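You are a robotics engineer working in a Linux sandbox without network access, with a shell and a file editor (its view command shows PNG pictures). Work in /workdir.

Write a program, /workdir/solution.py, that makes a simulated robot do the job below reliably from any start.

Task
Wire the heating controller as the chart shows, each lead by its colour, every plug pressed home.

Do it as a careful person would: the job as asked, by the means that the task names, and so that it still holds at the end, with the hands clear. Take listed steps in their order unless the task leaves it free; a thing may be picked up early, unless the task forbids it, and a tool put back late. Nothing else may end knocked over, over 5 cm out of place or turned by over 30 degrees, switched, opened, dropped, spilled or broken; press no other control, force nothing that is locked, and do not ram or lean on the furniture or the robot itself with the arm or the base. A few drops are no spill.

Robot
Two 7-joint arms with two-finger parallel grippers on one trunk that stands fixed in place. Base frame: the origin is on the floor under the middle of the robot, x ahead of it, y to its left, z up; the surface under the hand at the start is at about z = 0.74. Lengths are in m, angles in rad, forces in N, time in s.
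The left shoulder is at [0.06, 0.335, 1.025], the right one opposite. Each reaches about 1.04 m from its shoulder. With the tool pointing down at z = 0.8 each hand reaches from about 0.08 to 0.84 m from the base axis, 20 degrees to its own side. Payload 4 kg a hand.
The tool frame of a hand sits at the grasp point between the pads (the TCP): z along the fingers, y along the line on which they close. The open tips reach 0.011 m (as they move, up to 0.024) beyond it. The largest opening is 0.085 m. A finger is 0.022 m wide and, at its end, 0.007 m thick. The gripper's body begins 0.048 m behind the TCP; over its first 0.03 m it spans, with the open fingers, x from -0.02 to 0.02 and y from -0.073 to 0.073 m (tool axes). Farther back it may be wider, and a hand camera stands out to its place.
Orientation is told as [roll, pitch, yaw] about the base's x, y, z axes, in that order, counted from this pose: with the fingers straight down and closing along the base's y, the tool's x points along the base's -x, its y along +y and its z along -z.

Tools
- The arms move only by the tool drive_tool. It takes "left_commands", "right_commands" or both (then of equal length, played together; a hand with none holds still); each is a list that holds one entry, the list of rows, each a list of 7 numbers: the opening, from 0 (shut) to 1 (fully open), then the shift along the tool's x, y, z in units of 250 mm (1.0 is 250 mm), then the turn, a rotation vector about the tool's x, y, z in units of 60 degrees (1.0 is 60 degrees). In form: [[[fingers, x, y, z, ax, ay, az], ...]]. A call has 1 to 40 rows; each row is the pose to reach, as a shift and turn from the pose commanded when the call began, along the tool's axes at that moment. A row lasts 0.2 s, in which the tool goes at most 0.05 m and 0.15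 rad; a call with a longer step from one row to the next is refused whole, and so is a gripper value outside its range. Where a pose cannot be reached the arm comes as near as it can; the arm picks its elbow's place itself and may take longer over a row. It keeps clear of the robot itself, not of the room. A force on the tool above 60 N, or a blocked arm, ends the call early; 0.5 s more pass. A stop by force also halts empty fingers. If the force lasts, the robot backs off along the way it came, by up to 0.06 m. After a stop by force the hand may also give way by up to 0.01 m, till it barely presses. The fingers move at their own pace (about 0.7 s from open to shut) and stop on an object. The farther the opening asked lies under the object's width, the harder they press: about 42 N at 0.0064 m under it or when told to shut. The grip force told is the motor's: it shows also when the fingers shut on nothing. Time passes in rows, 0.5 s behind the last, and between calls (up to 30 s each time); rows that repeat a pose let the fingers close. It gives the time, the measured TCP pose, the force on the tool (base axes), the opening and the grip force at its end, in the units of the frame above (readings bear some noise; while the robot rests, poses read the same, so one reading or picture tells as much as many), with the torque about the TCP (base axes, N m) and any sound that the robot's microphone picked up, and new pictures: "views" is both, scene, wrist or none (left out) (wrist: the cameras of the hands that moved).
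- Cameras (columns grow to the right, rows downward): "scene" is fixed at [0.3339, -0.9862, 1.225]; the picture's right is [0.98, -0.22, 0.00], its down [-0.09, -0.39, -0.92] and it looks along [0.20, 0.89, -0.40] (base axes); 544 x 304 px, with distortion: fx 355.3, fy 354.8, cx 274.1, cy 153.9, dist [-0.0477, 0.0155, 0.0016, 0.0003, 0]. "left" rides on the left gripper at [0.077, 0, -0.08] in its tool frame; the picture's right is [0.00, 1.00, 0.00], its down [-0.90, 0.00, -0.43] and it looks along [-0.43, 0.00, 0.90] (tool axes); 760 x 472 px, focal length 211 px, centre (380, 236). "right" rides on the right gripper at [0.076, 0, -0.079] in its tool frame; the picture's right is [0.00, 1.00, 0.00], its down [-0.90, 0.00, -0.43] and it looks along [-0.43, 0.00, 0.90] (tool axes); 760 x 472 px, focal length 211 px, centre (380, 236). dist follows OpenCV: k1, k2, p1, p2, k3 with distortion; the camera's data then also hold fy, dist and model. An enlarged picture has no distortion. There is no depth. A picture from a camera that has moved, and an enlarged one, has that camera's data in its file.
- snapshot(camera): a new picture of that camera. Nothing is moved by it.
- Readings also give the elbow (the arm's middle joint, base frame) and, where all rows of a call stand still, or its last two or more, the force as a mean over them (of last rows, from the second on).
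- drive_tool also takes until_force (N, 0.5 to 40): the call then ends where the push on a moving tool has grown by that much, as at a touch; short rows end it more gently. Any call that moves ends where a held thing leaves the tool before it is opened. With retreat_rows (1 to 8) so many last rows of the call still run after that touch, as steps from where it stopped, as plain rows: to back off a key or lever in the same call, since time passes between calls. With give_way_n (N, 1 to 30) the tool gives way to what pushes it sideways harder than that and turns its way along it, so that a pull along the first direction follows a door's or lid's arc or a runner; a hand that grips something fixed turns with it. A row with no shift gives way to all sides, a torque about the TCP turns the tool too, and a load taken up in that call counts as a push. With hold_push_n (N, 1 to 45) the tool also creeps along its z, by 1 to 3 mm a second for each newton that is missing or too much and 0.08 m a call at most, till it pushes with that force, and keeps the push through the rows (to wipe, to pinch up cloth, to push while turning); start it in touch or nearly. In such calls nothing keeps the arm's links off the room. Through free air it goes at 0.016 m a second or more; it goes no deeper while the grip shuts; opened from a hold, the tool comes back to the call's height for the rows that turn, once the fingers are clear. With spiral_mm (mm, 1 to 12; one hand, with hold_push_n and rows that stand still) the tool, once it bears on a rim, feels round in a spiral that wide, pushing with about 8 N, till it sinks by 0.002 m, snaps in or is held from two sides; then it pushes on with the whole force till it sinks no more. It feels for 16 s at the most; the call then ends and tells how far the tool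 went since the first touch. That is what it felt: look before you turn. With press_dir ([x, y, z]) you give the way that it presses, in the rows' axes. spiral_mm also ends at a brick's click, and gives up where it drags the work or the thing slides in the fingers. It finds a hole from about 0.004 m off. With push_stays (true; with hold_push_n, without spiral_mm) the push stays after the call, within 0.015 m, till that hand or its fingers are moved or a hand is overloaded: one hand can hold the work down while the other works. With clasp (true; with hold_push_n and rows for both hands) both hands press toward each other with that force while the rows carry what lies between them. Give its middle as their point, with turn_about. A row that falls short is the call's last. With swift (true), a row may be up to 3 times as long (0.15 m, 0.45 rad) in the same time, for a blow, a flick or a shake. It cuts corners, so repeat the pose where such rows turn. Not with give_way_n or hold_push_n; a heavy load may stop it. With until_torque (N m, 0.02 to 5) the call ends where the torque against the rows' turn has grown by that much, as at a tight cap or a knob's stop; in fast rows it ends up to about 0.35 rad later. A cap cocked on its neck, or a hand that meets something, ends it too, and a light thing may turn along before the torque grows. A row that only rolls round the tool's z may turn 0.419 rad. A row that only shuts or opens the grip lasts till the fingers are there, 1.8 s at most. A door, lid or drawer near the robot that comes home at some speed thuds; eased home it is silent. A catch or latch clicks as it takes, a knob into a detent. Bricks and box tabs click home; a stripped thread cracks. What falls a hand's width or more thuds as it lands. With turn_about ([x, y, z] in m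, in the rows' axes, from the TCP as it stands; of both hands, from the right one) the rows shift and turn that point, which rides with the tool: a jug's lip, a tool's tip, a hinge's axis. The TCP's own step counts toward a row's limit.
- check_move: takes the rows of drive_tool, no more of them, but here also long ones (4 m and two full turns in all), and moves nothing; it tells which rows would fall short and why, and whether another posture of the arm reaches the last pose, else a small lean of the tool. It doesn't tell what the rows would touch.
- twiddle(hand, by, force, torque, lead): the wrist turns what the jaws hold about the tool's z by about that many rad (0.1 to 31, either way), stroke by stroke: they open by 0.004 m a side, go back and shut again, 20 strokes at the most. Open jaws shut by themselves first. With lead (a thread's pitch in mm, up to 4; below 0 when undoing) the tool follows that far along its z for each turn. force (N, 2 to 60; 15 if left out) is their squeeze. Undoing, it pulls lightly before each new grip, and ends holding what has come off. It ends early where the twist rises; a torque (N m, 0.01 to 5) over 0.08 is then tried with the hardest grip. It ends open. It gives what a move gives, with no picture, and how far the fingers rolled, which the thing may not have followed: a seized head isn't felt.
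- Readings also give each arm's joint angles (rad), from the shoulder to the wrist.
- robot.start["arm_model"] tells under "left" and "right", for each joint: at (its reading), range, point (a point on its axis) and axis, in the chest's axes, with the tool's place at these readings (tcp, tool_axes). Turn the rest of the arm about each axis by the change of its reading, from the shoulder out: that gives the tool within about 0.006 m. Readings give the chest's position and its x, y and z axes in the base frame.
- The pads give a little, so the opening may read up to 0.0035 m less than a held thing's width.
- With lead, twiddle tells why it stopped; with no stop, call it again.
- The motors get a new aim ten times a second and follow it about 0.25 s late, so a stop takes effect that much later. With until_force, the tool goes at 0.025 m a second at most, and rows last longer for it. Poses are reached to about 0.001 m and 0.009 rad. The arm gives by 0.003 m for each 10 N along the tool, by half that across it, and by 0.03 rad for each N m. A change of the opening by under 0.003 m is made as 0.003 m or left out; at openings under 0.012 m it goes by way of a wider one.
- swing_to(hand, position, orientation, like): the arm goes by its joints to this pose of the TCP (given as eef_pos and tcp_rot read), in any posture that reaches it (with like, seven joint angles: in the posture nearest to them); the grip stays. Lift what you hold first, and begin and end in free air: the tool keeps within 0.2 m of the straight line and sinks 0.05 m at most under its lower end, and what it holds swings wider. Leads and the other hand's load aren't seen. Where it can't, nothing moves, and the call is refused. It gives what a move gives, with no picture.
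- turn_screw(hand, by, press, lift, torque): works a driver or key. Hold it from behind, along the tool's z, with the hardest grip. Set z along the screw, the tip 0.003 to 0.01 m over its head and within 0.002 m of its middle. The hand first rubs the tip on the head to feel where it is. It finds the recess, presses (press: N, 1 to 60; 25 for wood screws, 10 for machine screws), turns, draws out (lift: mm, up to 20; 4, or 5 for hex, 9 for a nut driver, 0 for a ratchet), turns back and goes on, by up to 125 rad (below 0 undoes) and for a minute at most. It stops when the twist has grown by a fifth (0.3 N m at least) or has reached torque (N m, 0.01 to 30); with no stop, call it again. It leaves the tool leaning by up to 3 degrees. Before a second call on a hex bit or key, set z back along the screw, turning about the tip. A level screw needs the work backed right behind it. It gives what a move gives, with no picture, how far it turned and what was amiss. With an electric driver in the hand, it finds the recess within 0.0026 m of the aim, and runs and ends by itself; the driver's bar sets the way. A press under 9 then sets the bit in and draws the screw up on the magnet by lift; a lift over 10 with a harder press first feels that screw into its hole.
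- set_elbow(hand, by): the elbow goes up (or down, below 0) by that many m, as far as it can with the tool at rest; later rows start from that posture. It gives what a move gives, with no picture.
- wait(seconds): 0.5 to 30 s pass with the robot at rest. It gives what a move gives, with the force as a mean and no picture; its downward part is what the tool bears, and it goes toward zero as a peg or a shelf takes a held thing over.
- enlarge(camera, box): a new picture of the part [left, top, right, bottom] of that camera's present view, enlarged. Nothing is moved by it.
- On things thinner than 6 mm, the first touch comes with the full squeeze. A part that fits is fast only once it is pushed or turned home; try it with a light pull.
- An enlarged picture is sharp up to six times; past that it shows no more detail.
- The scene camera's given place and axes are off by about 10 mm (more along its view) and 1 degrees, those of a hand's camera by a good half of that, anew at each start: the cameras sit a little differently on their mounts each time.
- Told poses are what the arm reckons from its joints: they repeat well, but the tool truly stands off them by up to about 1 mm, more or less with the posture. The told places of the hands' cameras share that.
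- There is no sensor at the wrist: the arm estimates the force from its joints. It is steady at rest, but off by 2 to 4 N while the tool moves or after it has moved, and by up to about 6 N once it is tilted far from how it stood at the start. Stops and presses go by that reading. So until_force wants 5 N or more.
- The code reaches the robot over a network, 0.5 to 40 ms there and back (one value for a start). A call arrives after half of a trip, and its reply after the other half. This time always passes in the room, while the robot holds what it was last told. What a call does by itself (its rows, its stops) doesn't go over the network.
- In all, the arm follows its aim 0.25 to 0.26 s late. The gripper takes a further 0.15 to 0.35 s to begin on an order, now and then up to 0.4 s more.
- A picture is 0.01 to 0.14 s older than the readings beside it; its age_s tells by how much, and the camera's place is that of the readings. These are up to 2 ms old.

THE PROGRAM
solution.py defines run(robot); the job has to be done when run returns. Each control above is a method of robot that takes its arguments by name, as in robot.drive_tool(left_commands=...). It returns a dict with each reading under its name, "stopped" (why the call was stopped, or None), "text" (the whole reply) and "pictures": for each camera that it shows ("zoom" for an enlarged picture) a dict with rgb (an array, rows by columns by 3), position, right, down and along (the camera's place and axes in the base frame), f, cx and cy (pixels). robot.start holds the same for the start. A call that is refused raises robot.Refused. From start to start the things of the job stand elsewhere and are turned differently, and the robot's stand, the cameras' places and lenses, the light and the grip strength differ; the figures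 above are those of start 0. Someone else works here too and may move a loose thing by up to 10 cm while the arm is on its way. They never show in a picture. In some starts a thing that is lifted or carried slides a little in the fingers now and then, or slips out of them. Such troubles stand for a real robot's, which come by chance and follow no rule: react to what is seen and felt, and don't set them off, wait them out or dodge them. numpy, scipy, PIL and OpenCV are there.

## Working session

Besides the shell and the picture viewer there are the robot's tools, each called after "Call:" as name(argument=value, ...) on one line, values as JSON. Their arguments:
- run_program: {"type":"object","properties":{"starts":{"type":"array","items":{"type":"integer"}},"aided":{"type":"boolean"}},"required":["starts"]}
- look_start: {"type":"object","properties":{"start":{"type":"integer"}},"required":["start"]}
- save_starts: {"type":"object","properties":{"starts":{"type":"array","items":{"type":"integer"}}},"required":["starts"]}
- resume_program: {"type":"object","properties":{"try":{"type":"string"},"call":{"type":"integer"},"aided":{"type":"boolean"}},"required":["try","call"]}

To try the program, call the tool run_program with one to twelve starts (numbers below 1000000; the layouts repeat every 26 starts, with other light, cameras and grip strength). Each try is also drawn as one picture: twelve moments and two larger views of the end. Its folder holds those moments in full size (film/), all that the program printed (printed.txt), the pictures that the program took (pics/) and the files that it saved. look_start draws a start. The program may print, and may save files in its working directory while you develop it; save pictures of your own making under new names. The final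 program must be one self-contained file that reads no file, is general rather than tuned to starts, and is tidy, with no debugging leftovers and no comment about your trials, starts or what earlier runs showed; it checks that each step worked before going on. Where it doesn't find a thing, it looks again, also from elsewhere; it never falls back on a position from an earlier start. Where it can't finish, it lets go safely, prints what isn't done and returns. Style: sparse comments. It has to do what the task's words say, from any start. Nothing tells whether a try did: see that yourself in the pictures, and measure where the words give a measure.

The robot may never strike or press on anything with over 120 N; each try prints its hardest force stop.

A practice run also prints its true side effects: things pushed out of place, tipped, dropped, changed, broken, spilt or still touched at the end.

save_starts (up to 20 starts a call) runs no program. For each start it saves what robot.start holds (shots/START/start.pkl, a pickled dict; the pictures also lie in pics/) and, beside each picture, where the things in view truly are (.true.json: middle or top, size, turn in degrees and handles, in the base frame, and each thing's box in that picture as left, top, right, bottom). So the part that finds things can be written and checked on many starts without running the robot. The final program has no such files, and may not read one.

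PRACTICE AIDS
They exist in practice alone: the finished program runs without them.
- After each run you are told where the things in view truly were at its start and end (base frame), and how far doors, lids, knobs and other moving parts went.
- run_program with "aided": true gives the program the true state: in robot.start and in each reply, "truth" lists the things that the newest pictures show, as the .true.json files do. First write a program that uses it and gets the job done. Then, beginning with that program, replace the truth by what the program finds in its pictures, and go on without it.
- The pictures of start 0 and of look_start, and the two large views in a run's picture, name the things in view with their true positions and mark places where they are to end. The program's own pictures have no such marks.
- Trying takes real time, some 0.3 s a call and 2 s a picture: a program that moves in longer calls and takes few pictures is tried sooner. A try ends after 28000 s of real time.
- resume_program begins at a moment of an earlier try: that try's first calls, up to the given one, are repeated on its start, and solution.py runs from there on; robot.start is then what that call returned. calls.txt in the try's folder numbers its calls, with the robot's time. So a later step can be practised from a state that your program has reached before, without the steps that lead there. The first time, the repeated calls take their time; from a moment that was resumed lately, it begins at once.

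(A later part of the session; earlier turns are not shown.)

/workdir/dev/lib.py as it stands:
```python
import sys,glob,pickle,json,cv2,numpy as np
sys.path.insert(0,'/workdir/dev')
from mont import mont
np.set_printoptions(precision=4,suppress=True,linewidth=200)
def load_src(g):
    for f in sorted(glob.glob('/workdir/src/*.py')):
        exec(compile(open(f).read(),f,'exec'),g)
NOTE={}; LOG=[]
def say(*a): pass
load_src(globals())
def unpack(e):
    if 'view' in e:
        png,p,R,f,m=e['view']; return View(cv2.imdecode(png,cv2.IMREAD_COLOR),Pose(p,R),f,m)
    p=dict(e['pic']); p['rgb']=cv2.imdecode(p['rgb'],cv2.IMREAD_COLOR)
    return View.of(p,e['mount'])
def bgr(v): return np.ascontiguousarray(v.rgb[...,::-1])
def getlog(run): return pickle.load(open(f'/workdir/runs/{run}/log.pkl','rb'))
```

Call:
run_program(starts=[2002,2003,2004,2005,2006,2007,2008,2009,2010,2011,2012,2013], aided=true)

```text
start 2002: the program ran to its end; ended at 577 s after 356 calls; force stops 0; side effects: none; picture: runs/021_start2002/film.png
truly, at the start (base frame, m): red lead middle [0.4, 0.135, 0.743]; red lead plug middle [0.534, 0.108, 0.747], turned -119.0 degrees; red lead plug middle [0.496, 0.038, 0.747], turned -119.0 degrees; blue lead middle [0.393, 0.259, 0.743]; blue lead plug middle [0.53, 0.264, 0.747], turned -105.0 degrees; blue lead plug middle [0.51, 0.187, 0.747], turned -105.0 degrees; yellow lead middle [0.438, -0.127, 0.743]; yellow lead plug middle [0.521, -0.017, 0.747], turned -54.0 degrees; yellow lead plug middle [0.568, -0.082, 0.747], turned -54.0 degrees; green lead middle [0.477, -0.408, 0.745]; green lead plug middle [0.599, -0.349, 0.747], turned -82.0 degrees; green lead plug middle [0.61, -0.428, 0.747], turned -82.0 degrees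; white lead middle [0.49, -0.238, 0.743]; white lead plug middle [0.6, -0.155, 0.747], turned -70.0 degrees; white lead plug middle [0.627, -0.23, 0.747], turned -70.0 degrees; black lead middle [0.356, -0.373, 0.742]
truly, at the end (base frame, m): red lead middle [0.555, 0.091, 0.757]; red lead plug middle [0.661, 0.245, 0.774], turned -90.0 degrees; red lead plug middle [0.661, -0.065, 0.774], turned -91.0 degrees; blue lead middle [0.547, 0.004, 0.756]; blue lead plug middle [0.661, 0.14, 0.774], turned -90.0 degrees; blue lead plug middle [0.661, -0.133, 0.774], turned -90.0 degrees; yellow lead middle [0.541, -0.081, 0.756]; yellow lead plug middle [0.661, 0.035, 0.774], turned -90.0 degrees; yellow lead plug middle [0.661, -0.201, 0.774], turned -92.0 degrees; green lead middle [0.542, -0.229, 0.754]; green lead plug middle [0.661, -0.099, 0.774], turned -89.0 degrees; green lead plug middle [0.661, -0.335, 0.774], turned -90.0 degrees; white lead middle [0.547, -0.3, 0.755]; white lead plug middle [0.661, -0.167, 0.774], turned -90.0 degrees; white lead plug middle [0.66, -0.44, 0.774], turned -91.0 degrees; black lead middle [0.555, -0.39, 0.757]
All twelve plugs are home.

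start 2003: the program ran to its end; ended at 461 s after 307 calls; force stops 0; side effects: none; picture: runs/021_start2003/film.png
truly, at the start (base frame, m): red lead middle [0.444, 0.168, 0.743]; red lead plug middle [0.576, 0.203, 0.747], turned -91.0 degrees; red lead plug middle [0.575, 0.123, 0.747], turned -93.0 degrees; blue lead middle [0.326, 0.249, 0.739]; blue lead plug middle [0.459, 0.279, 0.747], turned -94.0 degrees; blue lead plug middle [0.453, 0.199, 0.748], turned -94.0 degrees; yellow lead middle [0.469, 0.041, 0.743]; yellow lead plug middle [0.599, -0.002, 0.747], turned -126.0 degrees; yellow lead plug middle [0.552, -0.067, 0.747], turned -126.0 degrees; green lead middle [0.401, -0.323, 0.743]; green lead plug middle [0.532, -0.285, 0.747], turned -91.0 degrees; green lead plug middle [0.531, -0.365, 0.747], turned -91.0 degrees; white lead middle [0.439, -0.202, 0.743]; white lead plug middle [0.557, -0.133, 0.747], turned -76.0 degrees; white lead plug middle [0.576, -0.21, 0.747], turned -76.0 degrees; black lead middle [0.444, -0.386, 0.744]
truly, at the end (base frame, m): red lead middle [0.555, 0.14, 0.756]; red lead plug middle [0.661, 0.295, 0.774], turned -90.0 degrees; red lead plug middle [0.661, -0.015, 0.774], turned -90.0 degrees; blue lead middle [0.547, 0.054, 0.757]; blue lead plug middle [0.661, 0.19, 0.774], turned -90.0 degrees; blue lead plug middle [0.661, -0.083, 0.774], turned -90.0 degrees; yellow lead middle [0.541, -0.034, 0.754]; yellow lead plug middle [0.661, 0.085, 0.774], turned -90.0 degrees; yellow lead plug middle [0.661, -0.151, 0.774], turned -90.0 degrees; green lead middle [0.544, -0.165, 0.756]; green lead plug middle [0.661, -0.049, 0.774], turned -90.0 degrees; green lead plug middle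 [0.661, -0.285, 0.774], turned -90.0 degrees; white lead middle [0.546, -0.254, 0.756]; white lead plug middle [0.66, -0.118, 0.774], turned -88.0 degrees; white lead plug middle [0.66, -0.389, 0.774], turned -92.0 degrees; black lead middle [0.555, -0.34, 0.756]
All twelve plugs are home.

start 2004: the program ran to its end; ended at 651 s after 440 calls; force stops 0; side effects: none; picture: runs/021_start2004/film.png
truly, at the start (base frame, m): red lead middle [0.473, 0.248, 0.743]; red lead plug middle [0.609, 0.267, 0.747], turned -99.0 degrees; red lead plug middle [0.596, 0.188, 0.747], turned -99.0 degrees; blue lead middle [0.402, 0.459, 0.743]; blue lead plug middle [0.529, 0.409, 0.747], turned -128.0 degrees; blue lead plug middle [0.48, 0.346, 0.747], turned -128.0 degrees; yellow lead middle [0.474, 0.059, 0.743]; yellow lead plug middle [0.603, 0.104, 0.747], turned -88.0 degrees; yellow lead plug middle [0.606, 0.024, 0.747], turned -88.0 degrees; green lead middle [0.471, -0.184, 0.743]; green lead plug middle [0.608, -0.178, 0.747], turned -105.0 degrees; green lead plug middle [0.588, -0.256, 0.747], turned -105.0 degrees; white lead middle [0.4, -0.056, 0.743]; white lead plug middle [0.533, -0.02, 0.747], turned -92.0 degrees; white lead plug middle [0.53, -0.1, 0.747], turned -92.0 degrees; black lead middle [0.495, -0.421, 0.743]
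truly, at the end (base frame, m): red lead middle [0.556, 0.24, 0.755]; red lead plug middle [0.661, 0.395, 0.774], turned -90.0 degrees; red lead plug middle [0.661, 0.085, 0.774], turned -90.0 degrees; blue lead middle [0.547, 0.153, 0.756]; blue lead plug middle [0.661, 0.29, 0.774], turned -90.0 degrees; blue lead plug middle [0.66, 0.017, 0.775], turned -90.0 degrees; yellow lead middle [0.542, 0.073, 0.756]; yellow lead plug middle [0.661, 0.185, 0.774], turned -90.0 degrees; yellow lead plug middle [0.661, -0.051, 0.774], turned -90.0 degrees; green lead middle [0.628, -0.151, 0.775]; green lead plug middle [0.658, 0.045, 0.773], turned -74.0 degrees; green lead plug middle [0.66, -0.187, 0.774], turned -85.0 degrees; white lead middle [0.546, -0.149, 0.754]; white lead plug middle [0.661, -0.017, 0.773], turned -90.0 degrees; white lead plug middle [0.66, -0.287, 0.774], turned -99.0 degrees; black lead middle [0.585, -0.253, 0.761]
Not done: green plug to port 2

start 2005: the program ran to its end; ended at 543 s after 337 calls; force stops 0; side effects: none; picture: runs/021_start2005/film.png
truly, at the start (base frame, m): red lead middle [0.398, -0.022, 0.742]; red lead plug middle [0.517, 0.049, 0.747], turned -77.0 degrees; red lead plug middle [0.534, -0.029, 0.748], turned -78.0 degrees; blue lead middle [0.386, 0.169, 0.741]; blue lead plug middle [0.518, 0.203, 0.747], turned -93.0 degrees; blue lead plug middle [0.515, 0.123, 0.747], turned -93.0 degrees; yellow lead middle [0.452, -0.074, 0.744]; yellow lead plug middle [0.59, -0.085, 0.747], turned -112.0 degrees; yellow lead plug middle [0.557, -0.161, 0.747], turned -111.0 degrees; green lead middle [0.508, -0.335, 0.743]; green lead plug middle [0.618, -0.253, 0.747], turned -70.0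 degrees; green lead plug middle [0.645, -0.328, 0.747], turned -70.0 degrees; white lead middle [0.522, -0.148, 0.743]; white lead plug middle [0.657, -0.129, 0.747], turned -99.0 degrees; white lead plug middle [0.645, -0.208, 0.747], turned -99.0 degrees; black lead middle [0.54, -0.53, 0.743]
truly, at the end (base frame, m): red lead middle [0.604, 0.137, 0.755]; red lead plug middle [0.71, 0.294, 0.774], turned -87.0 degrees; red lead plug middle [0.71, -0.014, 0.774], turned -94.0 degrees; blue lead middle [0.597, 0.058, 0.756]; blue lead plug middle [0.711, 0.19, 0.774], turned -90.0 degrees; blue lead plug middle [0.711, -0.083, 0.774], turned -90.0 degrees; yellow lead middle [0.591, -0.038, 0.755]; yellow lead plug middle [0.711, 0.085, 0.774], turned -90.0 degrees; yellow lead plug middle [0.711, -0.151, 0.774], turned -90.0 degrees; green lead middle [0.591, -0.17, 0.755]; green lead plug middle [0.711, -0.049, 0.774], turned -90.0 degrees; green lead plug middle [0.711, -0.285, 0.774], turned -90.0 degrees; white lead middle [0.598, -0.251, 0.754]; white lead plug middle [0.711, -0.117, 0.774], turned -90.0 degrees; white lead plug middle [0.711, -0.39, 0.774], turned -90.0 degrees; black lead middle [0.605, -0.34, 0.757]
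All twelve plugs are home.

start 2006: the program ran to its end; ended at 723 s after 474 calls; force stops 0; side effects: none; picture: runs/021_start2006/film.png
truly, at the start (base frame, m): red lead middle [0.471, 0.121, 0.744]; red lead plug middle [0.606, 0.101, 0.747], turned -116.0 degrees; red lead plug middle [0.57, 0.024, 0.749], turned -119.0 degrees; blue lead middle [0.528, 0.12, 0.745]; blue lead plug middle [0.616, 0.226, 0.747], turned -57.0 degrees; blue lead plug middle [0.659, 0.158, 0.747], turned -60.0 degrees; yellow lead middle [0.546, 0.007, 0.744]; yellow lead plug middle [0.682, 0.023, 0.747], turned -100.0 degrees; yellow lead plug middle [0.668, -0.056, 0.747], turned -100.0 degrees; green lead middle [0.448, -0.362, 0.744]; green lead plug middle [0.572, -0.329, 0.747], turned -95.0 degrees; green lead plug middle [0.585, -0.409, 0.747], turned -96.0 degrees; white lead middle [0.482, -0.261, 0.744]; white lead plug middle [0.606, -0.189, 0.747], turned -76.0 degrees; white lead plug middle [0.611, -0.268, 0.747], turned -73.0 degrees; black lead middle [0.47, -0.511, 0.743]
truly, at the end (base frame, m): red lead middle [0.677, 0.074, 0.76]; red lead plug middle [0.71, 0.244, 0.774], turned -86.0 degrees; red lead plug middle [0.71, -0.065, 0.774], turned -92.0 degrees; blue lead middle [0.688, 0.016, 0.783]; blue lead plug middle [0.71, 0.139, 0.774], turned -71.0 degrees; blue lead plug middle [0.711, -0.133, 0.774], turned -92.0 degrees; yellow lead middle [0.656, -0.049, 0.764]; yellow lead plug middle [0.709, 0.036, 0.775], turned 88.0 degrees; yellow lead plug middle [0.711, -0.201, 0.774], turned -91.0 degrees; green lead middle [0.596, -0.234, 0.753]; green lead plug middle [0.711, -0.099, 0.774], turned -90.0 degrees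; green lead plug middle [0.711, -0.335, 0.774], turned -90.0 degrees; white lead middle [0.6, -0.289, 0.757]; white lead plug middle [0.71, -0.167, 0.774], turned -90.0 degrees; white lead plug middle [0.71, -0.44, 0.774], turned -92.0 degrees; black lead middle [0.605, -0.39, 0.757]
All twelve plugs are home.

start 2007: the program ran to its end; ended at 494 s after 323 calls; force stops 0; side effects: none; picture: runs/021_start2007/film.png
truly, at the start (base frame, m): red lead middle [0.325, 0.167, 0.743]; red lead plug middle [0.437, 0.214, 0.747], turned -92.0 degrees; red lead plug middle [0.471, 0.136, 0.747], turned -98.0 degrees; blue lead middle [0.299, 0.295, 0.742]; blue lead plug middle [0.442, 0.334, 0.747], turned -87.0 degrees; blue lead plug middle [0.417, 0.259, 0.747], turned -85.0 degrees; yellow lead middle [0.401, 0.043, 0.743]; yellow lead plug middle [0.537, 0.028, 0.747], turned -113.0 degrees; yellow lead plug middle [0.506, -0.045, 0.747], turned -113.0 degrees; green lead middle [0.314, -0.12, 0.743]; green lead plug middle [0.451, -0.118, 0.747], turned -106.0 degrees; green lead plug middle [0.429, -0.195, 0.747], turned -106.0 degrees; white lead middle [0.393, -0.131, 0.743]; white lead plug middle [0.526, -0.116, 0.747], turned -96.0 degrees; white lead plug middle [0.517, -0.195, 0.747], turned -96.0 degrees; black lead middle [0.443, -0.396, 0.743]
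truly, at the end (base frame, m): red lead middle [0.505, 0.189, 0.757]; red lead plug middle [0.611, 0.345, 0.774], turned -90.0 degrees; red lead plug middle [0.611, 0.035, 0.774], turned -90.0 degrees; blue lead middle [0.498, 0.107, 0.756]; blue lead plug middle [0.611, 0.24, 0.774], turned -90.0 degrees; blue lead plug middle [0.611, -0.033, 0.774], turned -90.0 degrees; yellow lead middle [0.491, 0.016, 0.755]; yellow lead plug middle [0.611, 0.135, 0.774], turned -90.0 degrees; yellow lead plug middle [0.611, -0.101, 0.774], turned -91.0 degrees; green lead middle [0.492, -0.119, 0.755]; green lead plug middle [0.611, 0.001, 0.774], turned -90.0 degrees; green lead plug middle [0.611, -0.235, 0.774], turned -90.0 degrees; white lead middle [0.497, -0.199, 0.755]; white lead plug middle [0.611, -0.068, 0.774], turned -89.0 degrees; white lead plug middle [0.611, -0.34, 0.774], turned -91.0 degrees; black lead middle [0.505, -0.29, 0.756]
All twelve plugs are home.

start 2008: the program ran to its end; ended at 475 s after 311 calls; force stops 0; side effects: none; picture: runs/021_start2008/film.png
truly, at the start (base frame, m): red lead middle [0.53, 0.283, 0.743]; red lead plug middle [0.653, 0.343, 0.747], turned -81.0 degrees; red lead plug middle [0.665, 0.263, 0.747], turned -81.0 degrees; blue lead middle [0.421, 0.47, 0.743]; blue lead plug middle [0.558, 0.465, 0.747], turned -109.0 degrees; blue lead plug middle [0.532, 0.389, 0.747], turned -109.0 degrees; yellow lead middle [0.476, 0.173, 0.743]; yellow lead plug middle [0.611, 0.148, 0.747], turned -117.0 degrees; yellow lead plug middle [0.574, 0.077, 0.747], turned -117.0 degrees; green lead middle [0.491, -0.071, 0.743]; green lead plug middle [0.618, -0.124, 0.747], turned -129.0 degrees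; green lead plug middle [0.567, -0.186, 0.747], turned -129.0 degrees; white lead middle [0.511, 0.047, 0.743]; white lead plug middle [0.65, 0.018, 0.747], turned -126.0 degrees; white lead plug middle [0.602, -0.046, 0.747], turned -126.0 degrees; black lead middle [0.42, -0.278, 0.743]
truly, at the end (base frame, m): red lead middle [0.606, 0.289, 0.756]; red lead plug middle [0.711, 0.445, 0.774], turned -90.0 degrees; red lead plug middle [0.711, 0.135, 0.774], turned -90.0 degrees; blue lead middle [0.597, 0.204, 0.756]; blue lead plug middle [0.711, 0.34, 0.774], turned -89.0 degrees; blue lead plug middle [0.711, 0.067, 0.774], turned -90.0 degrees; yellow lead middle [0.591, 0.119, 0.754]; yellow lead plug middle [0.711, 0.235, 0.774], turned -90.0 degrees; yellow lead plug middle [0.711, -0.001, 0.774], turned -91.0 degrees; green lead middle [0.597, -0.039, 0.756]; green lead plug middle [0.711, 0.101, 0.774], turned -90.0 degrees; green lead plug middle [0.711, -0.135, 0.774], turned -90.0 degrees; white lead middle [0.599, -0.092, 0.757]; white lead plug middle [0.711, 0.033, 0.774], turned -90.0 degrees; white lead plug middle [0.711, -0.24, 0.774], turned -91.0 degrees; black lead middle [0.605, -0.19, 0.757]
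All twelve plugs are home.

start 2009: the program ran to its end; ended at 524 s after 324 calls; force stops 0; side effects: none; picture: runs/021_start2009/film.png
truly, at the start (base frame, m): red lead middle [0.325, 0.006, 0.743]; red lead plug middle [0.457, 0.044, 0.747], turned -92.0 degrees; red lead plug middle [0.456, -0.037, 0.747], turned -91.0 degrees; blue lead middle [0.358, 0.237, 0.743]; blue lead plug middle [0.492, 0.211, 0.747], turned -118.0 degrees; blue lead plug middle [0.455, 0.14, 0.747], turned -118.0 degrees; yellow lead middle [0.418, 0.043, 0.743]; yellow lead plug middle [0.553, 0.062, 0.747], turned -98.0 degrees; yellow lead plug middle [0.541, -0.017, 0.747], turned -98.0 degrees; green lead middle [0.337, -0.144, 0.744]; green lead plug middle [0.467, -0.187, 0.748], turned -127.0 degrees; green lead plug middle [0.42, -0.253, 0.747], turned -125.0 degrees; white lead middle [0.452, -0.103, 0.743]; white lead plug middle [0.585, -0.069, 0.747], turned -92.0 degrees; white lead plug middle [0.582, -0.149, 0.747], turned -92.0 degrees; black lead middle [0.311, -0.412, 0.742]
truly, at the end (base frame, m): red lead middle [0.505, 0.14, 0.756]; red lead plug middle [0.611, 0.295, 0.774], turned -90.0 degrees; red lead plug middle [0.611, -0.015, 0.774], turned -90.0 degrees; blue lead middle [0.497, 0.054, 0.755]; blue lead plug middle [0.611, 0.19, 0.774], turned -90.0 degrees; blue lead plug middle [0.611, -0.083, 0.774], turned -90.0 degrees; yellow lead middle [0.491, -0.028, 0.755]; yellow lead plug middle [0.611, 0.085, 0.774], turned -90.0 degrees; yellow lead plug middle [0.611, -0.151, 0.774], turned -92.0 degrees; green lead middle [0.492, -0.169, 0.756]; green lead plug middle [0.611, -0.049, 0.774], turned -90.0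 degrees; green lead plug middle [0.611, -0.285, 0.774], turned -90.0 degrees; white lead middle [0.497, -0.252, 0.755]; white lead plug middle [0.611, -0.117, 0.774], turned -90.0 degrees; white lead plug middle [0.611, -0.39, 0.774], turned -90.0 degrees; black lead middle [0.505, -0.34, 0.757]
All twelve plugs are home.

start 2010: the program ran to its end; ended at 544 s after 356 calls; force stops 0; side effects: none; picture: runs/021_start2010/film.png
truly, at the start (base frame, m): red lead middle [0.448, 0.202, 0.745]; red lead plug middle [0.588, 0.251, 0.747], turned -84.0 degrees; red lead plug middle [0.569, 0.166, 0.747], turned -81.0 degrees; blue lead middle [0.532, 0.27, 0.743]; blue lead plug middle [0.672, 0.297, 0.747], turned -95.0 degrees; blue lead plug middle [0.653, 0.217, 0.747], turned -91.0 degrees; yellow lead middle [0.457, 0.111, 0.744]; yellow lead plug middle [0.58, 0.114, 0.748], turned -109.0 degrees; yellow lead plug middle [0.587, 0.039, 0.747], turned -107.0 degrees; green lead middle [0.512, -0.244, 0.743]; green lead plug middle [0.646, -0.212, 0.747], turned -93.0 degrees; green lead plug middle [0.641, -0.292, 0.747], turned -93.0 degrees; white lead middle [0.503, -0.075, 0.743]; white lead plug middle [0.64, -0.081, 0.747], turned -109.0 degrees; white lead plug middle [0.613, -0.157, 0.747], turned -109.0 degrees; black lead middle [0.511, -0.396, 0.743]
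truly, at the end (base frame, m): red lead middle [0.608, 0.236, 0.759]; red lead plug middle [0.711, 0.394, 0.774], turned -88.0 degrees; red lead plug middle [0.71, 0.086, 0.774], turned -93.0 degrees; blue lead middle [0.607, 0.176, 0.757]; blue lead plug middle [0.711, 0.29, 0.774], turned -90.0 degrees; blue lead plug middle [0.711, 0.017, 0.774], turned -90.0 degrees; yellow lead middle [0.61, 0.075, 0.756]; yellow lead plug middle [0.711, 0.185, 0.774], turned 91.0 degrees; yellow lead plug middle [0.711, -0.051, 0.774], turned -90.0 degrees; green lead middle [0.597, -0.087, 0.756]; green lead plug middle [0.711, 0.051, 0.774], turned -90.0 degrees; green lead plug middle [0.711, -0.185, 0.774], turned -90.0 degrees; white lead middle [0.6, -0.139, 0.757]; white lead plug middle [0.711, -0.017, 0.774], turned -90.0 degrees; white lead plug middle [0.711, -0.29, 0.774], turned -90.0 degrees; black lead middle [0.605, -0.239, 0.757]
All twelve plugs are home.

start 2011: the program ran to its end; ended at 472 s after 304 calls; force stops 0; side effects: none; picture: runs/021_start2011/film.png
truly, at the start (base frame, m): red lead middle [0.401, 0.23, 0.744]; red lead plug middle [0.534, 0.246, 0.747], turned -99.0 degrees; red lead plug middle [0.524, 0.167, 0.747], turned -100.0 degrees; blue lead middle [0.38, 0.317, 0.744]; blue lead plug middle [0.499, 0.402, 0.747], turned -70.0 degrees; blue lead plug middle [0.51, 0.314, 0.748], turned -67.0 degrees; yellow lead middle [0.456, 0.025, 0.744]; yellow lead plug middle [0.572, 0.101, 0.747], turned -73.0 degrees; yellow lead plug middle [0.591, 0.026, 0.747], turned -74.0 degrees; green lead middle [0.372, -0.073, 0.743]; green lead plug middle [0.51, -0.073, 0.747], turned -108.0 degrees; green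 lead plug middle [0.486, -0.149, 0.747], turned -107.0 degrees; white lead middle [0.481, -0.054, 0.744]; white lead plug middle [0.617, -0.077, 0.747], turned -112.0 degrees; white lead plug middle [0.58, -0.147, 0.747], turned -117.0 degrees; black lead middle [0.484, -0.323, 0.743]
truly, at the end (base frame, m): red lead middle [0.555, 0.239, 0.757]; red lead plug middle [0.661, 0.395, 0.774], turned -90.0 degrees; red lead plug middle [0.661, 0.085, 0.774], turned -90.0 degrees; blue lead middle [0.547, 0.158, 0.756]; blue lead plug middle [0.661, 0.29, 0.774], turned -90.0 degrees; blue lead plug middle [0.661, 0.017, 0.774], turned -90.0 degrees; yellow lead middle [0.541, 0.067, 0.755]; yellow lead plug middle [0.661, 0.185, 0.774], turned -89.0 degrees; yellow lead plug middle [0.66, -0.051, 0.775], turned -90.0 degrees; green lead middle [0.541, -0.073, 0.755]; green lead plug middle [0.661, 0.051, 0.774], turned -89.0 degrees; green lead plug middle [0.661, -0.185, 0.774], turned -90.0 degrees; white lead middle [0.547, -0.151, 0.755]; white lead plug middle [0.661, -0.017, 0.774], turned -90.0 degrees; white lead plug middle [0.661, -0.29, 0.774], turned -90.0 degrees; black lead middle [0.555, -0.24, 0.756]
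All twelve plugs are home.

start 2012: the program ran to its end; ended at 480 s after 304 calls; force stops 0; side effects: none; picture: runs/021_start2012/film.png
truly, at the start (base frame, m): red lead middle [0.375, 0.123, 0.743]; red lead plug middle [0.512, 0.128, 0.747], turned -105.0 degrees; red lead plug middle [0.492, 0.051, 0.747], turned -105.0 degrees; blue lead middle [0.368, 0.285, 0.743]; blue lead plug middle [0.498, 0.329, 0.747], turned -88.0 degrees; blue lead plug middle [0.501, 0.249, 0.747], turned -88.0 degrees; yellow lead middle [0.461, -0.026, 0.743]; yellow lead plug middle [0.593, 0.011, 0.747], turned -91.0 degrees; yellow lead plug middle [0.592, -0.069, 0.747], turned -91.0 degrees; green lead middle [0.439, -0.297, 0.744]; green lead plug middle [0.575, -0.305, 0.747], turned -111.0 degrees; green lead plug middle [0.548, -0.381, 0.747], turned -110.0 degrees; white lead middle [0.494, -0.269, 0.743]; white lead plug middle [0.581, -0.16, 0.747], turned -60.0 degrees; white lead plug middle [0.624, -0.229, 0.747], turned -60.0 degrees; black lead middle [0.461, -0.422, 0.743]
truly, at the end (base frame, m): red lead middle [0.555, 0.141, 0.755]; red lead plug middle [0.661, 0.294, 0.774], turned -88.0 degrees; red lead plug middle [0.661, -0.014, 0.774], turned -92.0 degrees; blue lead middle [0.547, 0.053, 0.757]; blue lead plug middle [0.661, 0.19, 0.774], turned -90.0 degrees; blue lead plug middle [0.661, -0.083, 0.774], turned -90.0 degrees; yellow lead middle [0.541, -0.034, 0.755]; yellow lead plug middle [0.661, 0.085, 0.774], turned -90.0 degrees; yellow lead plug middle [0.661, -0.151, 0.774], turned -90.0 degrees; green lead middle [0.541, -0.173, 0.755]; green lead plug middle [0.661, -0.049, 0.774], turned -89.0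 degrees; green lead plug middle [0.661, -0.285, 0.774], turned -90.0 degrees; white lead middle [0.547, -0.25, 0.755]; white lead plug middle [0.661, -0.117, 0.774], turned -90.0 degrees; white lead plug middle [0.661, -0.39, 0.774], turned -90.0 degrees; black lead middle [0.555, -0.339, 0.756]
All twelve plugs are home.

start 2013: the program ran to its end; ended at 491 s after 318 calls; force stops 0; side effects: none; picture: runs/021_start2013/film.png
truly, at the start (base frame, m): red lead middle [0.513, 0.126, 0.743]; red lead plug middle [0.647, 0.155, 0.747], turned -95.0 degrees; red lead plug middle [0.64, 0.076, 0.747], turned -95.0 degrees; blue lead middle [0.508, 0.28, 0.743]; blue lead plug middle [0.593, 0.387, 0.747], turned -55.0 degrees; blue lead plug middle [0.639, 0.322, 0.747], turned -55.0 degrees; yellow lead middle [0.495, 0.089, 0.744]; yellow lead plug middle [0.629, 0.12, 0.747], turned -94.0 degrees; yellow lead plug middle [0.623, 0.04, 0.747], turned -95.0 degrees; green lead middle [0.459, -0.253, 0.745]; green lead plug middle [0.566, -0.166, 0.747], turned -70.0 degrees; green lead plug middle [0.595, -0.241, 0.748], turned -66.0 degrees; white lead middle [0.508, -0.153, 0.743]; white lead plug middle [0.626, -0.078, 0.747], turned -74.0 degrees; white lead plug middle [0.642, -0.157, 0.747], turned -70.0 degrees; black lead middle [0.536, -0.35, 0.744]
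truly, at the end (base frame, m): red lead middle [0.609, 0.225, 0.758]; red lead plug middle [0.711, 0.395, 0.774], turned -89.0 degrees; red lead plug middle [0.711, 0.085, 0.774], turned -90.0 degrees; blue lead middle [0.602, 0.171, 0.758]; blue lead plug middle [0.711, 0.29, 0.774], turned -90.0 degrees; blue lead plug middle [0.711, 0.017, 0.774], turned -91.0 degrees; yellow lead middle [0.593, 0.055, 0.756]; yellow lead plug middle [0.711, 0.185, 0.774], turned -90.0 degrees; yellow lead plug middle [0.711, -0.051, 0.774], turned -90.0 degrees; green lead middle [0.607, -0.066, 0.756]; green lead plug middle [0.711, 0.051, 0.774], turned -90.0 degrees; green lead plug middle [0.711, -0.185, 0.774], turned -91.0 degrees; white lead middle [0.597, -0.154, 0.755]; white lead plug middle [0.711, -0.017, 0.774], turned -89.0 degrees; white lead plug middle [0.711, -0.29, 0.774], turned -90.0 degrees; black lead middle [0.61, -0.232, 0.755]
All twelve plugs are home.
```

```bash
cd /workdir && cat runs/021_start2004/detail.txt | cut -c1-330; echo; cat runs/021_start2006/detail.txt | cut -c1-330
```

```text
38 port 5 (0.1/5.9) r 15 a0 c2 w15.2 [-0.6 -0.7 2 0.50] 4.6/8N -0.6/18N snap 
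70 port 4 (0.4/6.0) r 15 a0 c2 w15.2 << white plug, port 4: the plug slipped out of the fingers >> 
88 port 1 (0.1/6.2) l 15 a0 c2 w15.2 [-0.1 0.1 -0 0.58] 5.0/9N -0.2/21N snap 
120 port 4 (0.5/5.3) r 15 a0 c2 w14.7 [0.2 0.0 1 0.59] 5.2/8N -0.2/17N snap 
151 tank se (2.1/4.7) l 15 << yellow plug, tank sensor: the plug is under a cord >> tug [-0.112 -0.002] [-0.145 -0.039] w3.2 
182 port 2 (0.3/2.6) r 15 a0 c2 w14.7 [0.2 0.1 0 0.56] 4.2/7N -1.0/16N snap 
219 heating (0.0/2.3) l 15 a0 c2 w15.2 [0.6 0.3 0 0.56] 5.2/13N 0.3/22N snap 
251 study v (0.0/2.0) r 15 a0 c2 w15.2 [-0.1 -0.4 -0 0.55] 4.7/7N -0.3/20N snap 
281 hall va (0.2/2.0) l 15 a0 c2 w14.7 [0.2 0.2 -0 0.56] 4.5/9N -0.9/21N snap 
315 port 3 (0.1/1.9) l 15 a0 c5 w14.7 [0.3 0.7 2 0.57] 5.6/10N 0.2/21N snap 
355 tank se (0.0/1.7) l 15 a0 c2 w15.2 [-0.5 0.3 1 0.47] 4.5/11N -1.0/20N snap 
390 room th (1.0/1.6) {'green': 28} << white plug, room thermostat: its cord runs under another lead >> tug [-0.095  0.014] [-0.104 -0.06 ] w2.5 << tug stopped [ 4. -0. -1.] [-0.065 -0.039  0.009] >> 
412 port 6 (0.5/1.6) r 15 a0 c2 w14.7 [0.3 -0.1 0 0.66] 5.1/9N 0.4/21N snap 
451 outdoor (0.0/1.1) << black plug, outdoor sensor: no hand can take the plug where it lies >> tug [-0.043  0.001] [-0.052  0.03 ] w3.2 
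473 room th (1.1/1.1) {'green': -6} << white plug, room thermostat: its cord runs under another lead >> tug [-0.056  0.003] [-0.077 -0.021] w3.2 << tug stopped [ 5. -0.  0.] [-0.016 -0.006  0.008] >> 
492 outdoor (0.0/1.1) r 15 a0 c2 w15.2 [2.3 -0.0 1 0.68] 4.8/9N -0.4/20N snap 
523 room th (1.0/1.0) {'green': -6} << white plug, room thermostat: its cord runs under another lead >> tug [-0.086  0.011] [-0.057 -0.057] w2.7 << tug stopped [ 6.  0. -0.] [-0.013 -0.016  0.008] >> 
544 room th (1.0/1.0) r 15 a0 c5 w15.2 [0.2 0.1 4 0.50] 4.7/8N -0.5/20N snap 
inspect hve 0.4/0.49 hmp 0.3/0.54 oor 0.3/0.76 rat -0.4/0.60 p 1 0.5/0.46 p 2 -1.0/0.06 p 3 0.5/0.48 p 4 0.5/0.70 p 5 0.5/0.51 p 6 0.8/0.64 sve -0.1/0.47 tor 0.6/0.49 << again {'port 2': 0.0} >> << green plug, port 2: the fingers met something beside the socket >> 
inspect hve 0.6/0.50 hmp 0.6/0.54 oor 0.3/0.77 rat -0.4/0.61 p 1 0.3/0.46 p 2 -0.9/0.05 p 3 0.2/0.47 p 4 0.5/0.71 p 5 0.5/0.52 p 6 0.9/0.64 sve 0.1/0.46 tor 0.4/0.49 << again {'port 2': 0.0} >> << green plug, port 2: the fingers met something beside the socket >> 
inspect hve 0.2/0.49 hmp 0.2/0.54 oor 0.3/0.77 rat -0.4/0.61 p 1 0.1/0.46 p 2 -1.4/0.05 p 3 0.0/0.48 p 4 0.5/0.71 p 5 0.5/0.51 p 6 1.0/0.65 sve -0.1/0.47 tor 0.3/0.49 << again {'port 2': 0.0} >> << green plug, port 2: the fingers met something beside the socket >> 
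inspect hve 0.4/0.48 hmp 0.3/0.53 oor 0.5/0.77 rat -0.2/0.61 p 1 0.2/0.46 p 2 0.1/0.04 p 3 0.1/0.48 p 4 0.4/0.71 p 5 0.5/0.52 p 6 0.8/0.66 sve -0.1/0.48 tor 0.2/0.50 << again {'port 2': 0.0} >> << green plug, port 2: the fingers met something beside the socket >> << Not done: green plug to port 2 >> 


36 study v (0.1/6.7) r 15 a0 c2 w14.8 [0.4 0.1 0 0.58] 4.7/12N -0.4/25N snap 
70 room th (0.6/6.9) r 15 a0 c2 w14.8 [-0.2 1.7 0 0.56] 5.1/12N 0.5/25N snap 
107 port 2 (0.1/6.1) r 15 a0 c2 w14.8 [1.3 0.4 2 0.55] 5.7/12N 1.2/24N snap 
143 port 4 (1.1/6.8) {'green': 2} << white plug, port 4: its cord runs under another lead >> tug [-0.089 -0.   ] [-0.116 -0.031] w3.2 
169 outdoor (0.1/5.8) r 15 a0 c2 w14.8 [0.4 0.1 0 0.69] 4.4/10N -0.5/24N snap 
201 port 6 (0.1/5.8) r 15 a0 c2 w14.8 [-0.0 -0.2 0 0.71] 4.4/11N -0.8/21N snap 
239 port 4 (0.0/5.6) r 15 a0 c2 w15.2 [-0.7 1.9 1 0.56] 5.4/11N 1.0/26N snap 
275 port 5 (0.3/5.5) r 15 a0 c2 w14.8 [0.3 0.4 0 0.53] 4.9/11N -0.3/22N snap 
308 port 1 (0.3/4.4) r 15 a0 c2 w15.2 [0.1 0.1 -2 0.52] 4.0/8N -2.1/18N snap 
342 port 3 (1.9/3.9) l 15 a0 c2 w14.8 [1.2 0.8 0 0.53] 5.8/9N 4.2/14N 0.9/6N snap 
383 hall va (0.0/3.4) l 15 a0 c2 w14.8 [0.1 1.1 0 0.54] 5.2/7N -0.2/20N snap 
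414 heating (3.1/3.3) l 15 a0 c5 w15.2 [1.0 0.7 0 0.55] 6.0/10N 1.0/20N snap 
462 tank se (0.0/0.0) << yellow plug, tank sensor: the plug is not to be seen >> tug [-0.105 -0.005] [-0.13  -0.075] << yellow plug, tank sensor: the fingers met something beside the cord >> 
487 tank se (0.0/0.0) << yellow plug, tank sensor: the plug is not to be seen >> tug [-0.118 -0.036] [-0.106 -0.106] w2.8 << tug stopped [2. 2. 0.] [-0.064 -0.063  0.008] >> << heard ['pop'] >> 
inspect hve -1.1/0.03 hmp -1.4/0.50 oor 0.3/0.75 rat 0.2/0.62 p 1 -0.2/0.56 p 2 -0.0/0.58 p 3 -2.6/0.61 p 4 0.1/0.63 p 5 0.0/0.50 p 6 0.2/0.71 sve -0.1/0.49 << again {'hall valve': 0.0, 'heating pump': 1.4, 'port 3': 2.6} >> 1.2/0N -0.4/20N - 2.7/7N -0.1/22N - 
564 hall va (0.1/1.1) l 15 a0 c2 w15.2 [-0.1 -0.0 1 0.53] 5.2/9N 0.0/20N snap << heard ['snap', 'pop'] >> 
inspect hve -1.1/0.04 hmp 0.2/0.52 oor 0.1/0.75 rat 0.0/0.61 p 1 0.3/0.54 p 2 -0.0/0.58 p 3 -0.2/0.60 p 4 0.4/0.64 p 5 0.4/0.50 p 6 0.5/0.73 sve 0.2/0.49 << again {'hall valve': 0.0} >> 
621 hall va (0.5/1.8) << blue plug, hall valve: no hand can take the plug where it lies >> tug [-0.042 -0.009] [-0.042  0.042] w2.4 
640 hall va (0.1/1.4) l 15 a0 c2 w15.2 [-0.9 -0.6 -1 0.53] 4.3/9N -1.1/21N snap 
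669 tank se (0.0/0.0) r 15 a0 c2 w14.8 [-0.6 -0.1 -3 0.51] 5.3/13N 0.5/24N snap 
inspect hve -0.5/0.46 hmp 0.0/0.52 oor 0.4/0.75 rat 0.3/0.62 p 1 -0.2/0.50 p 2 0.2/0.58 p 3 0.3/0.59 p 4 0.3/0.64 p 5 0.3/0.50 p 6 0.4/0.72 sve 0.1/0.49 tor -0.4/0.45 << All twelve plugs are home. >> 
```

```bash
cd /workdir && for s in 2002 2003 2005 2007 2008 2009 2010 2011 2012 2013; do echo "== $s"; grep -o '<<[^>]*>>' runs/021_start$s/detail.txt | grep -v 'All twelve' | cut -c1-90; done; python dev/ov.py 021_start2004 0,4,5,6,7,8,9,10,11,12,13,14 0.3 -0.5
```

```text
== 2002
<< black plug, outdoor sensor: the fingers met something beside the plug >>
<< black plug, port 6: its cord runs under another lead >>
<< red plug, port 1: its cord runs under another lead >>
<< red plug, heating pump: it could be taken by its front only, and was laid in the open >
== 2003
<< green plug, port 2: its cord runs under another lead >>
== 2005
<< blue plug, hall valve: the plug sits too askew in the fingers >>
<< yellow plug, tank sensor: its cord runs under another lead >>
<< blue plug, port 3: its cord runs under another lead >>
== 2007
<< green plug, port 2: its cord runs under another lead >>
<< blue plug, port 3: another plug lies against it >>
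== 2008
<< green plug, port 2: the plug is under a cord >>
== 2009
<< green plug, port 2: its cord runs under another lead >>
<< red plug, port 1: its cord runs under another lead >>
== 2010
<< green plug, port 2: the plug is under a cord >>
<< yellow plug, tank sensor: no hand can take the plug where it lies >>
<< green plug, port 2: the plug is under a cord >>
<< yellow plug, tank sensor: its cord runs under another lead >>
== 2011
<< red plug, heating pump: its cord runs under another lead >>
== 2012
<< blue plug, port 3: its cord runs under another lead >>
== 2013
<< black plug, port 6: its cord runs under another lead >>
<< black plug, port 6: its cord runs under another lead >>
```

View /workdir/tmp/a.png

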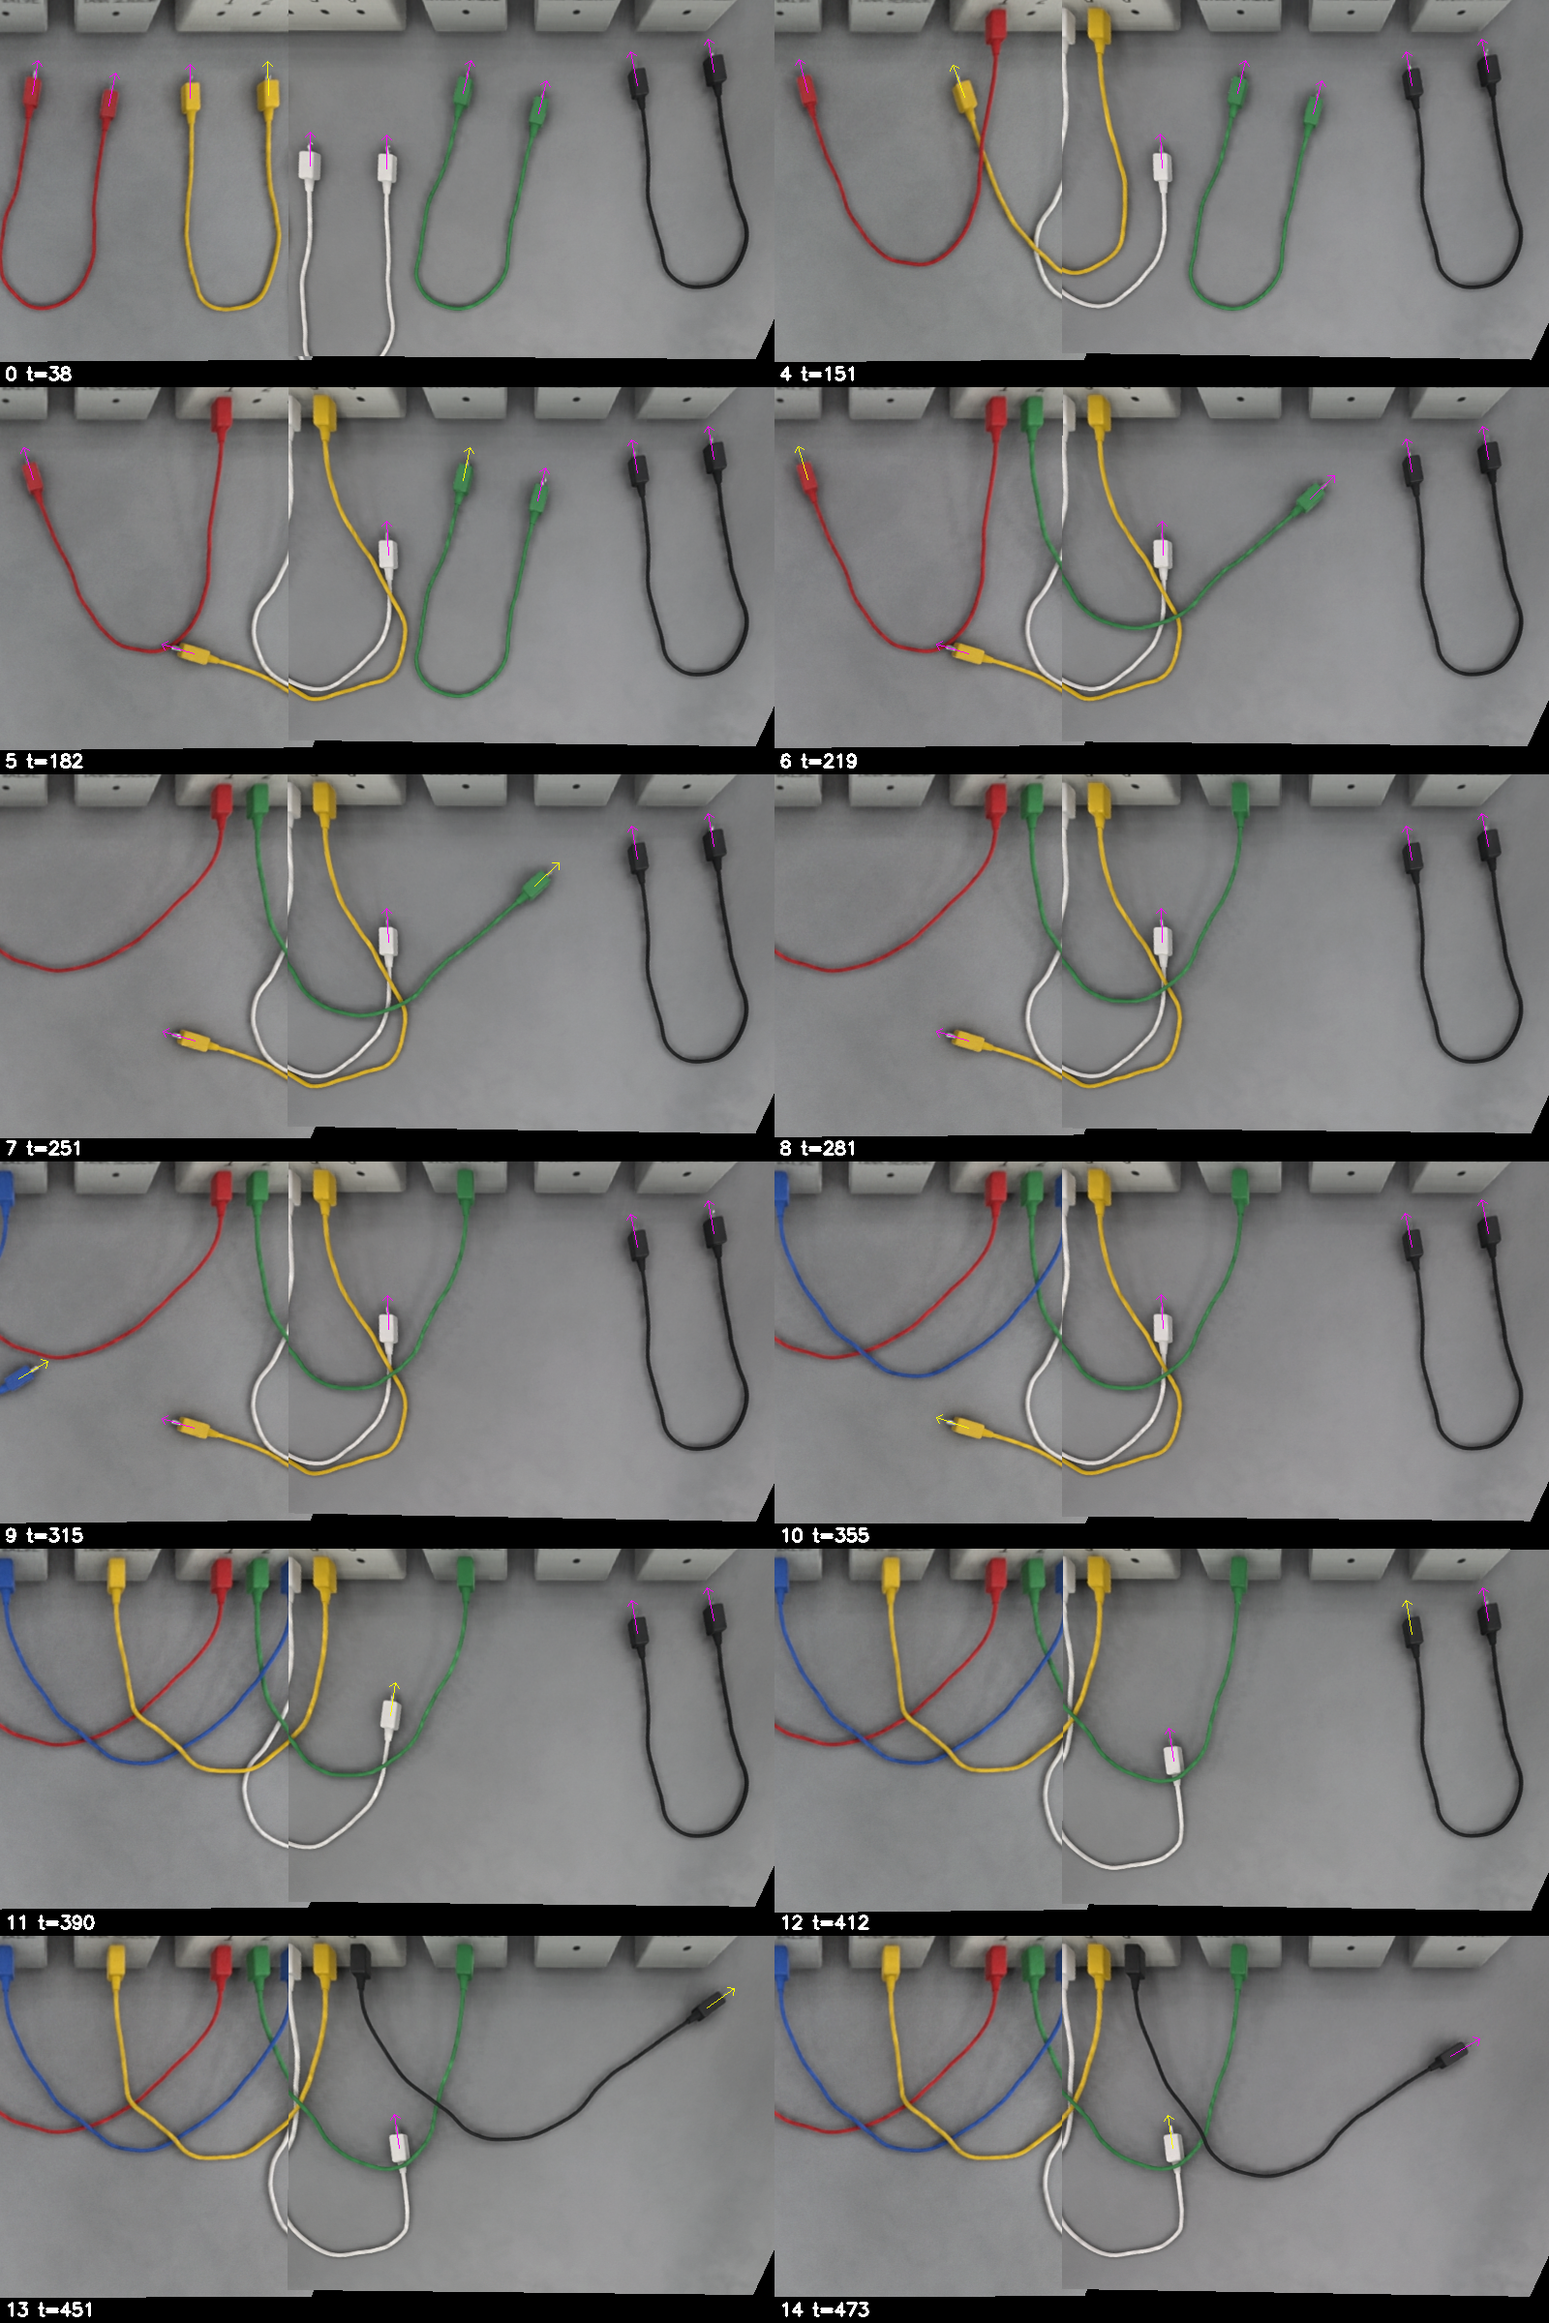

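```bash
cd /workdir && python dev/ov.py 021_start2006 7,8,9,10,11,12,13,14 0.45 -0.15
```

```text
(no output)
```

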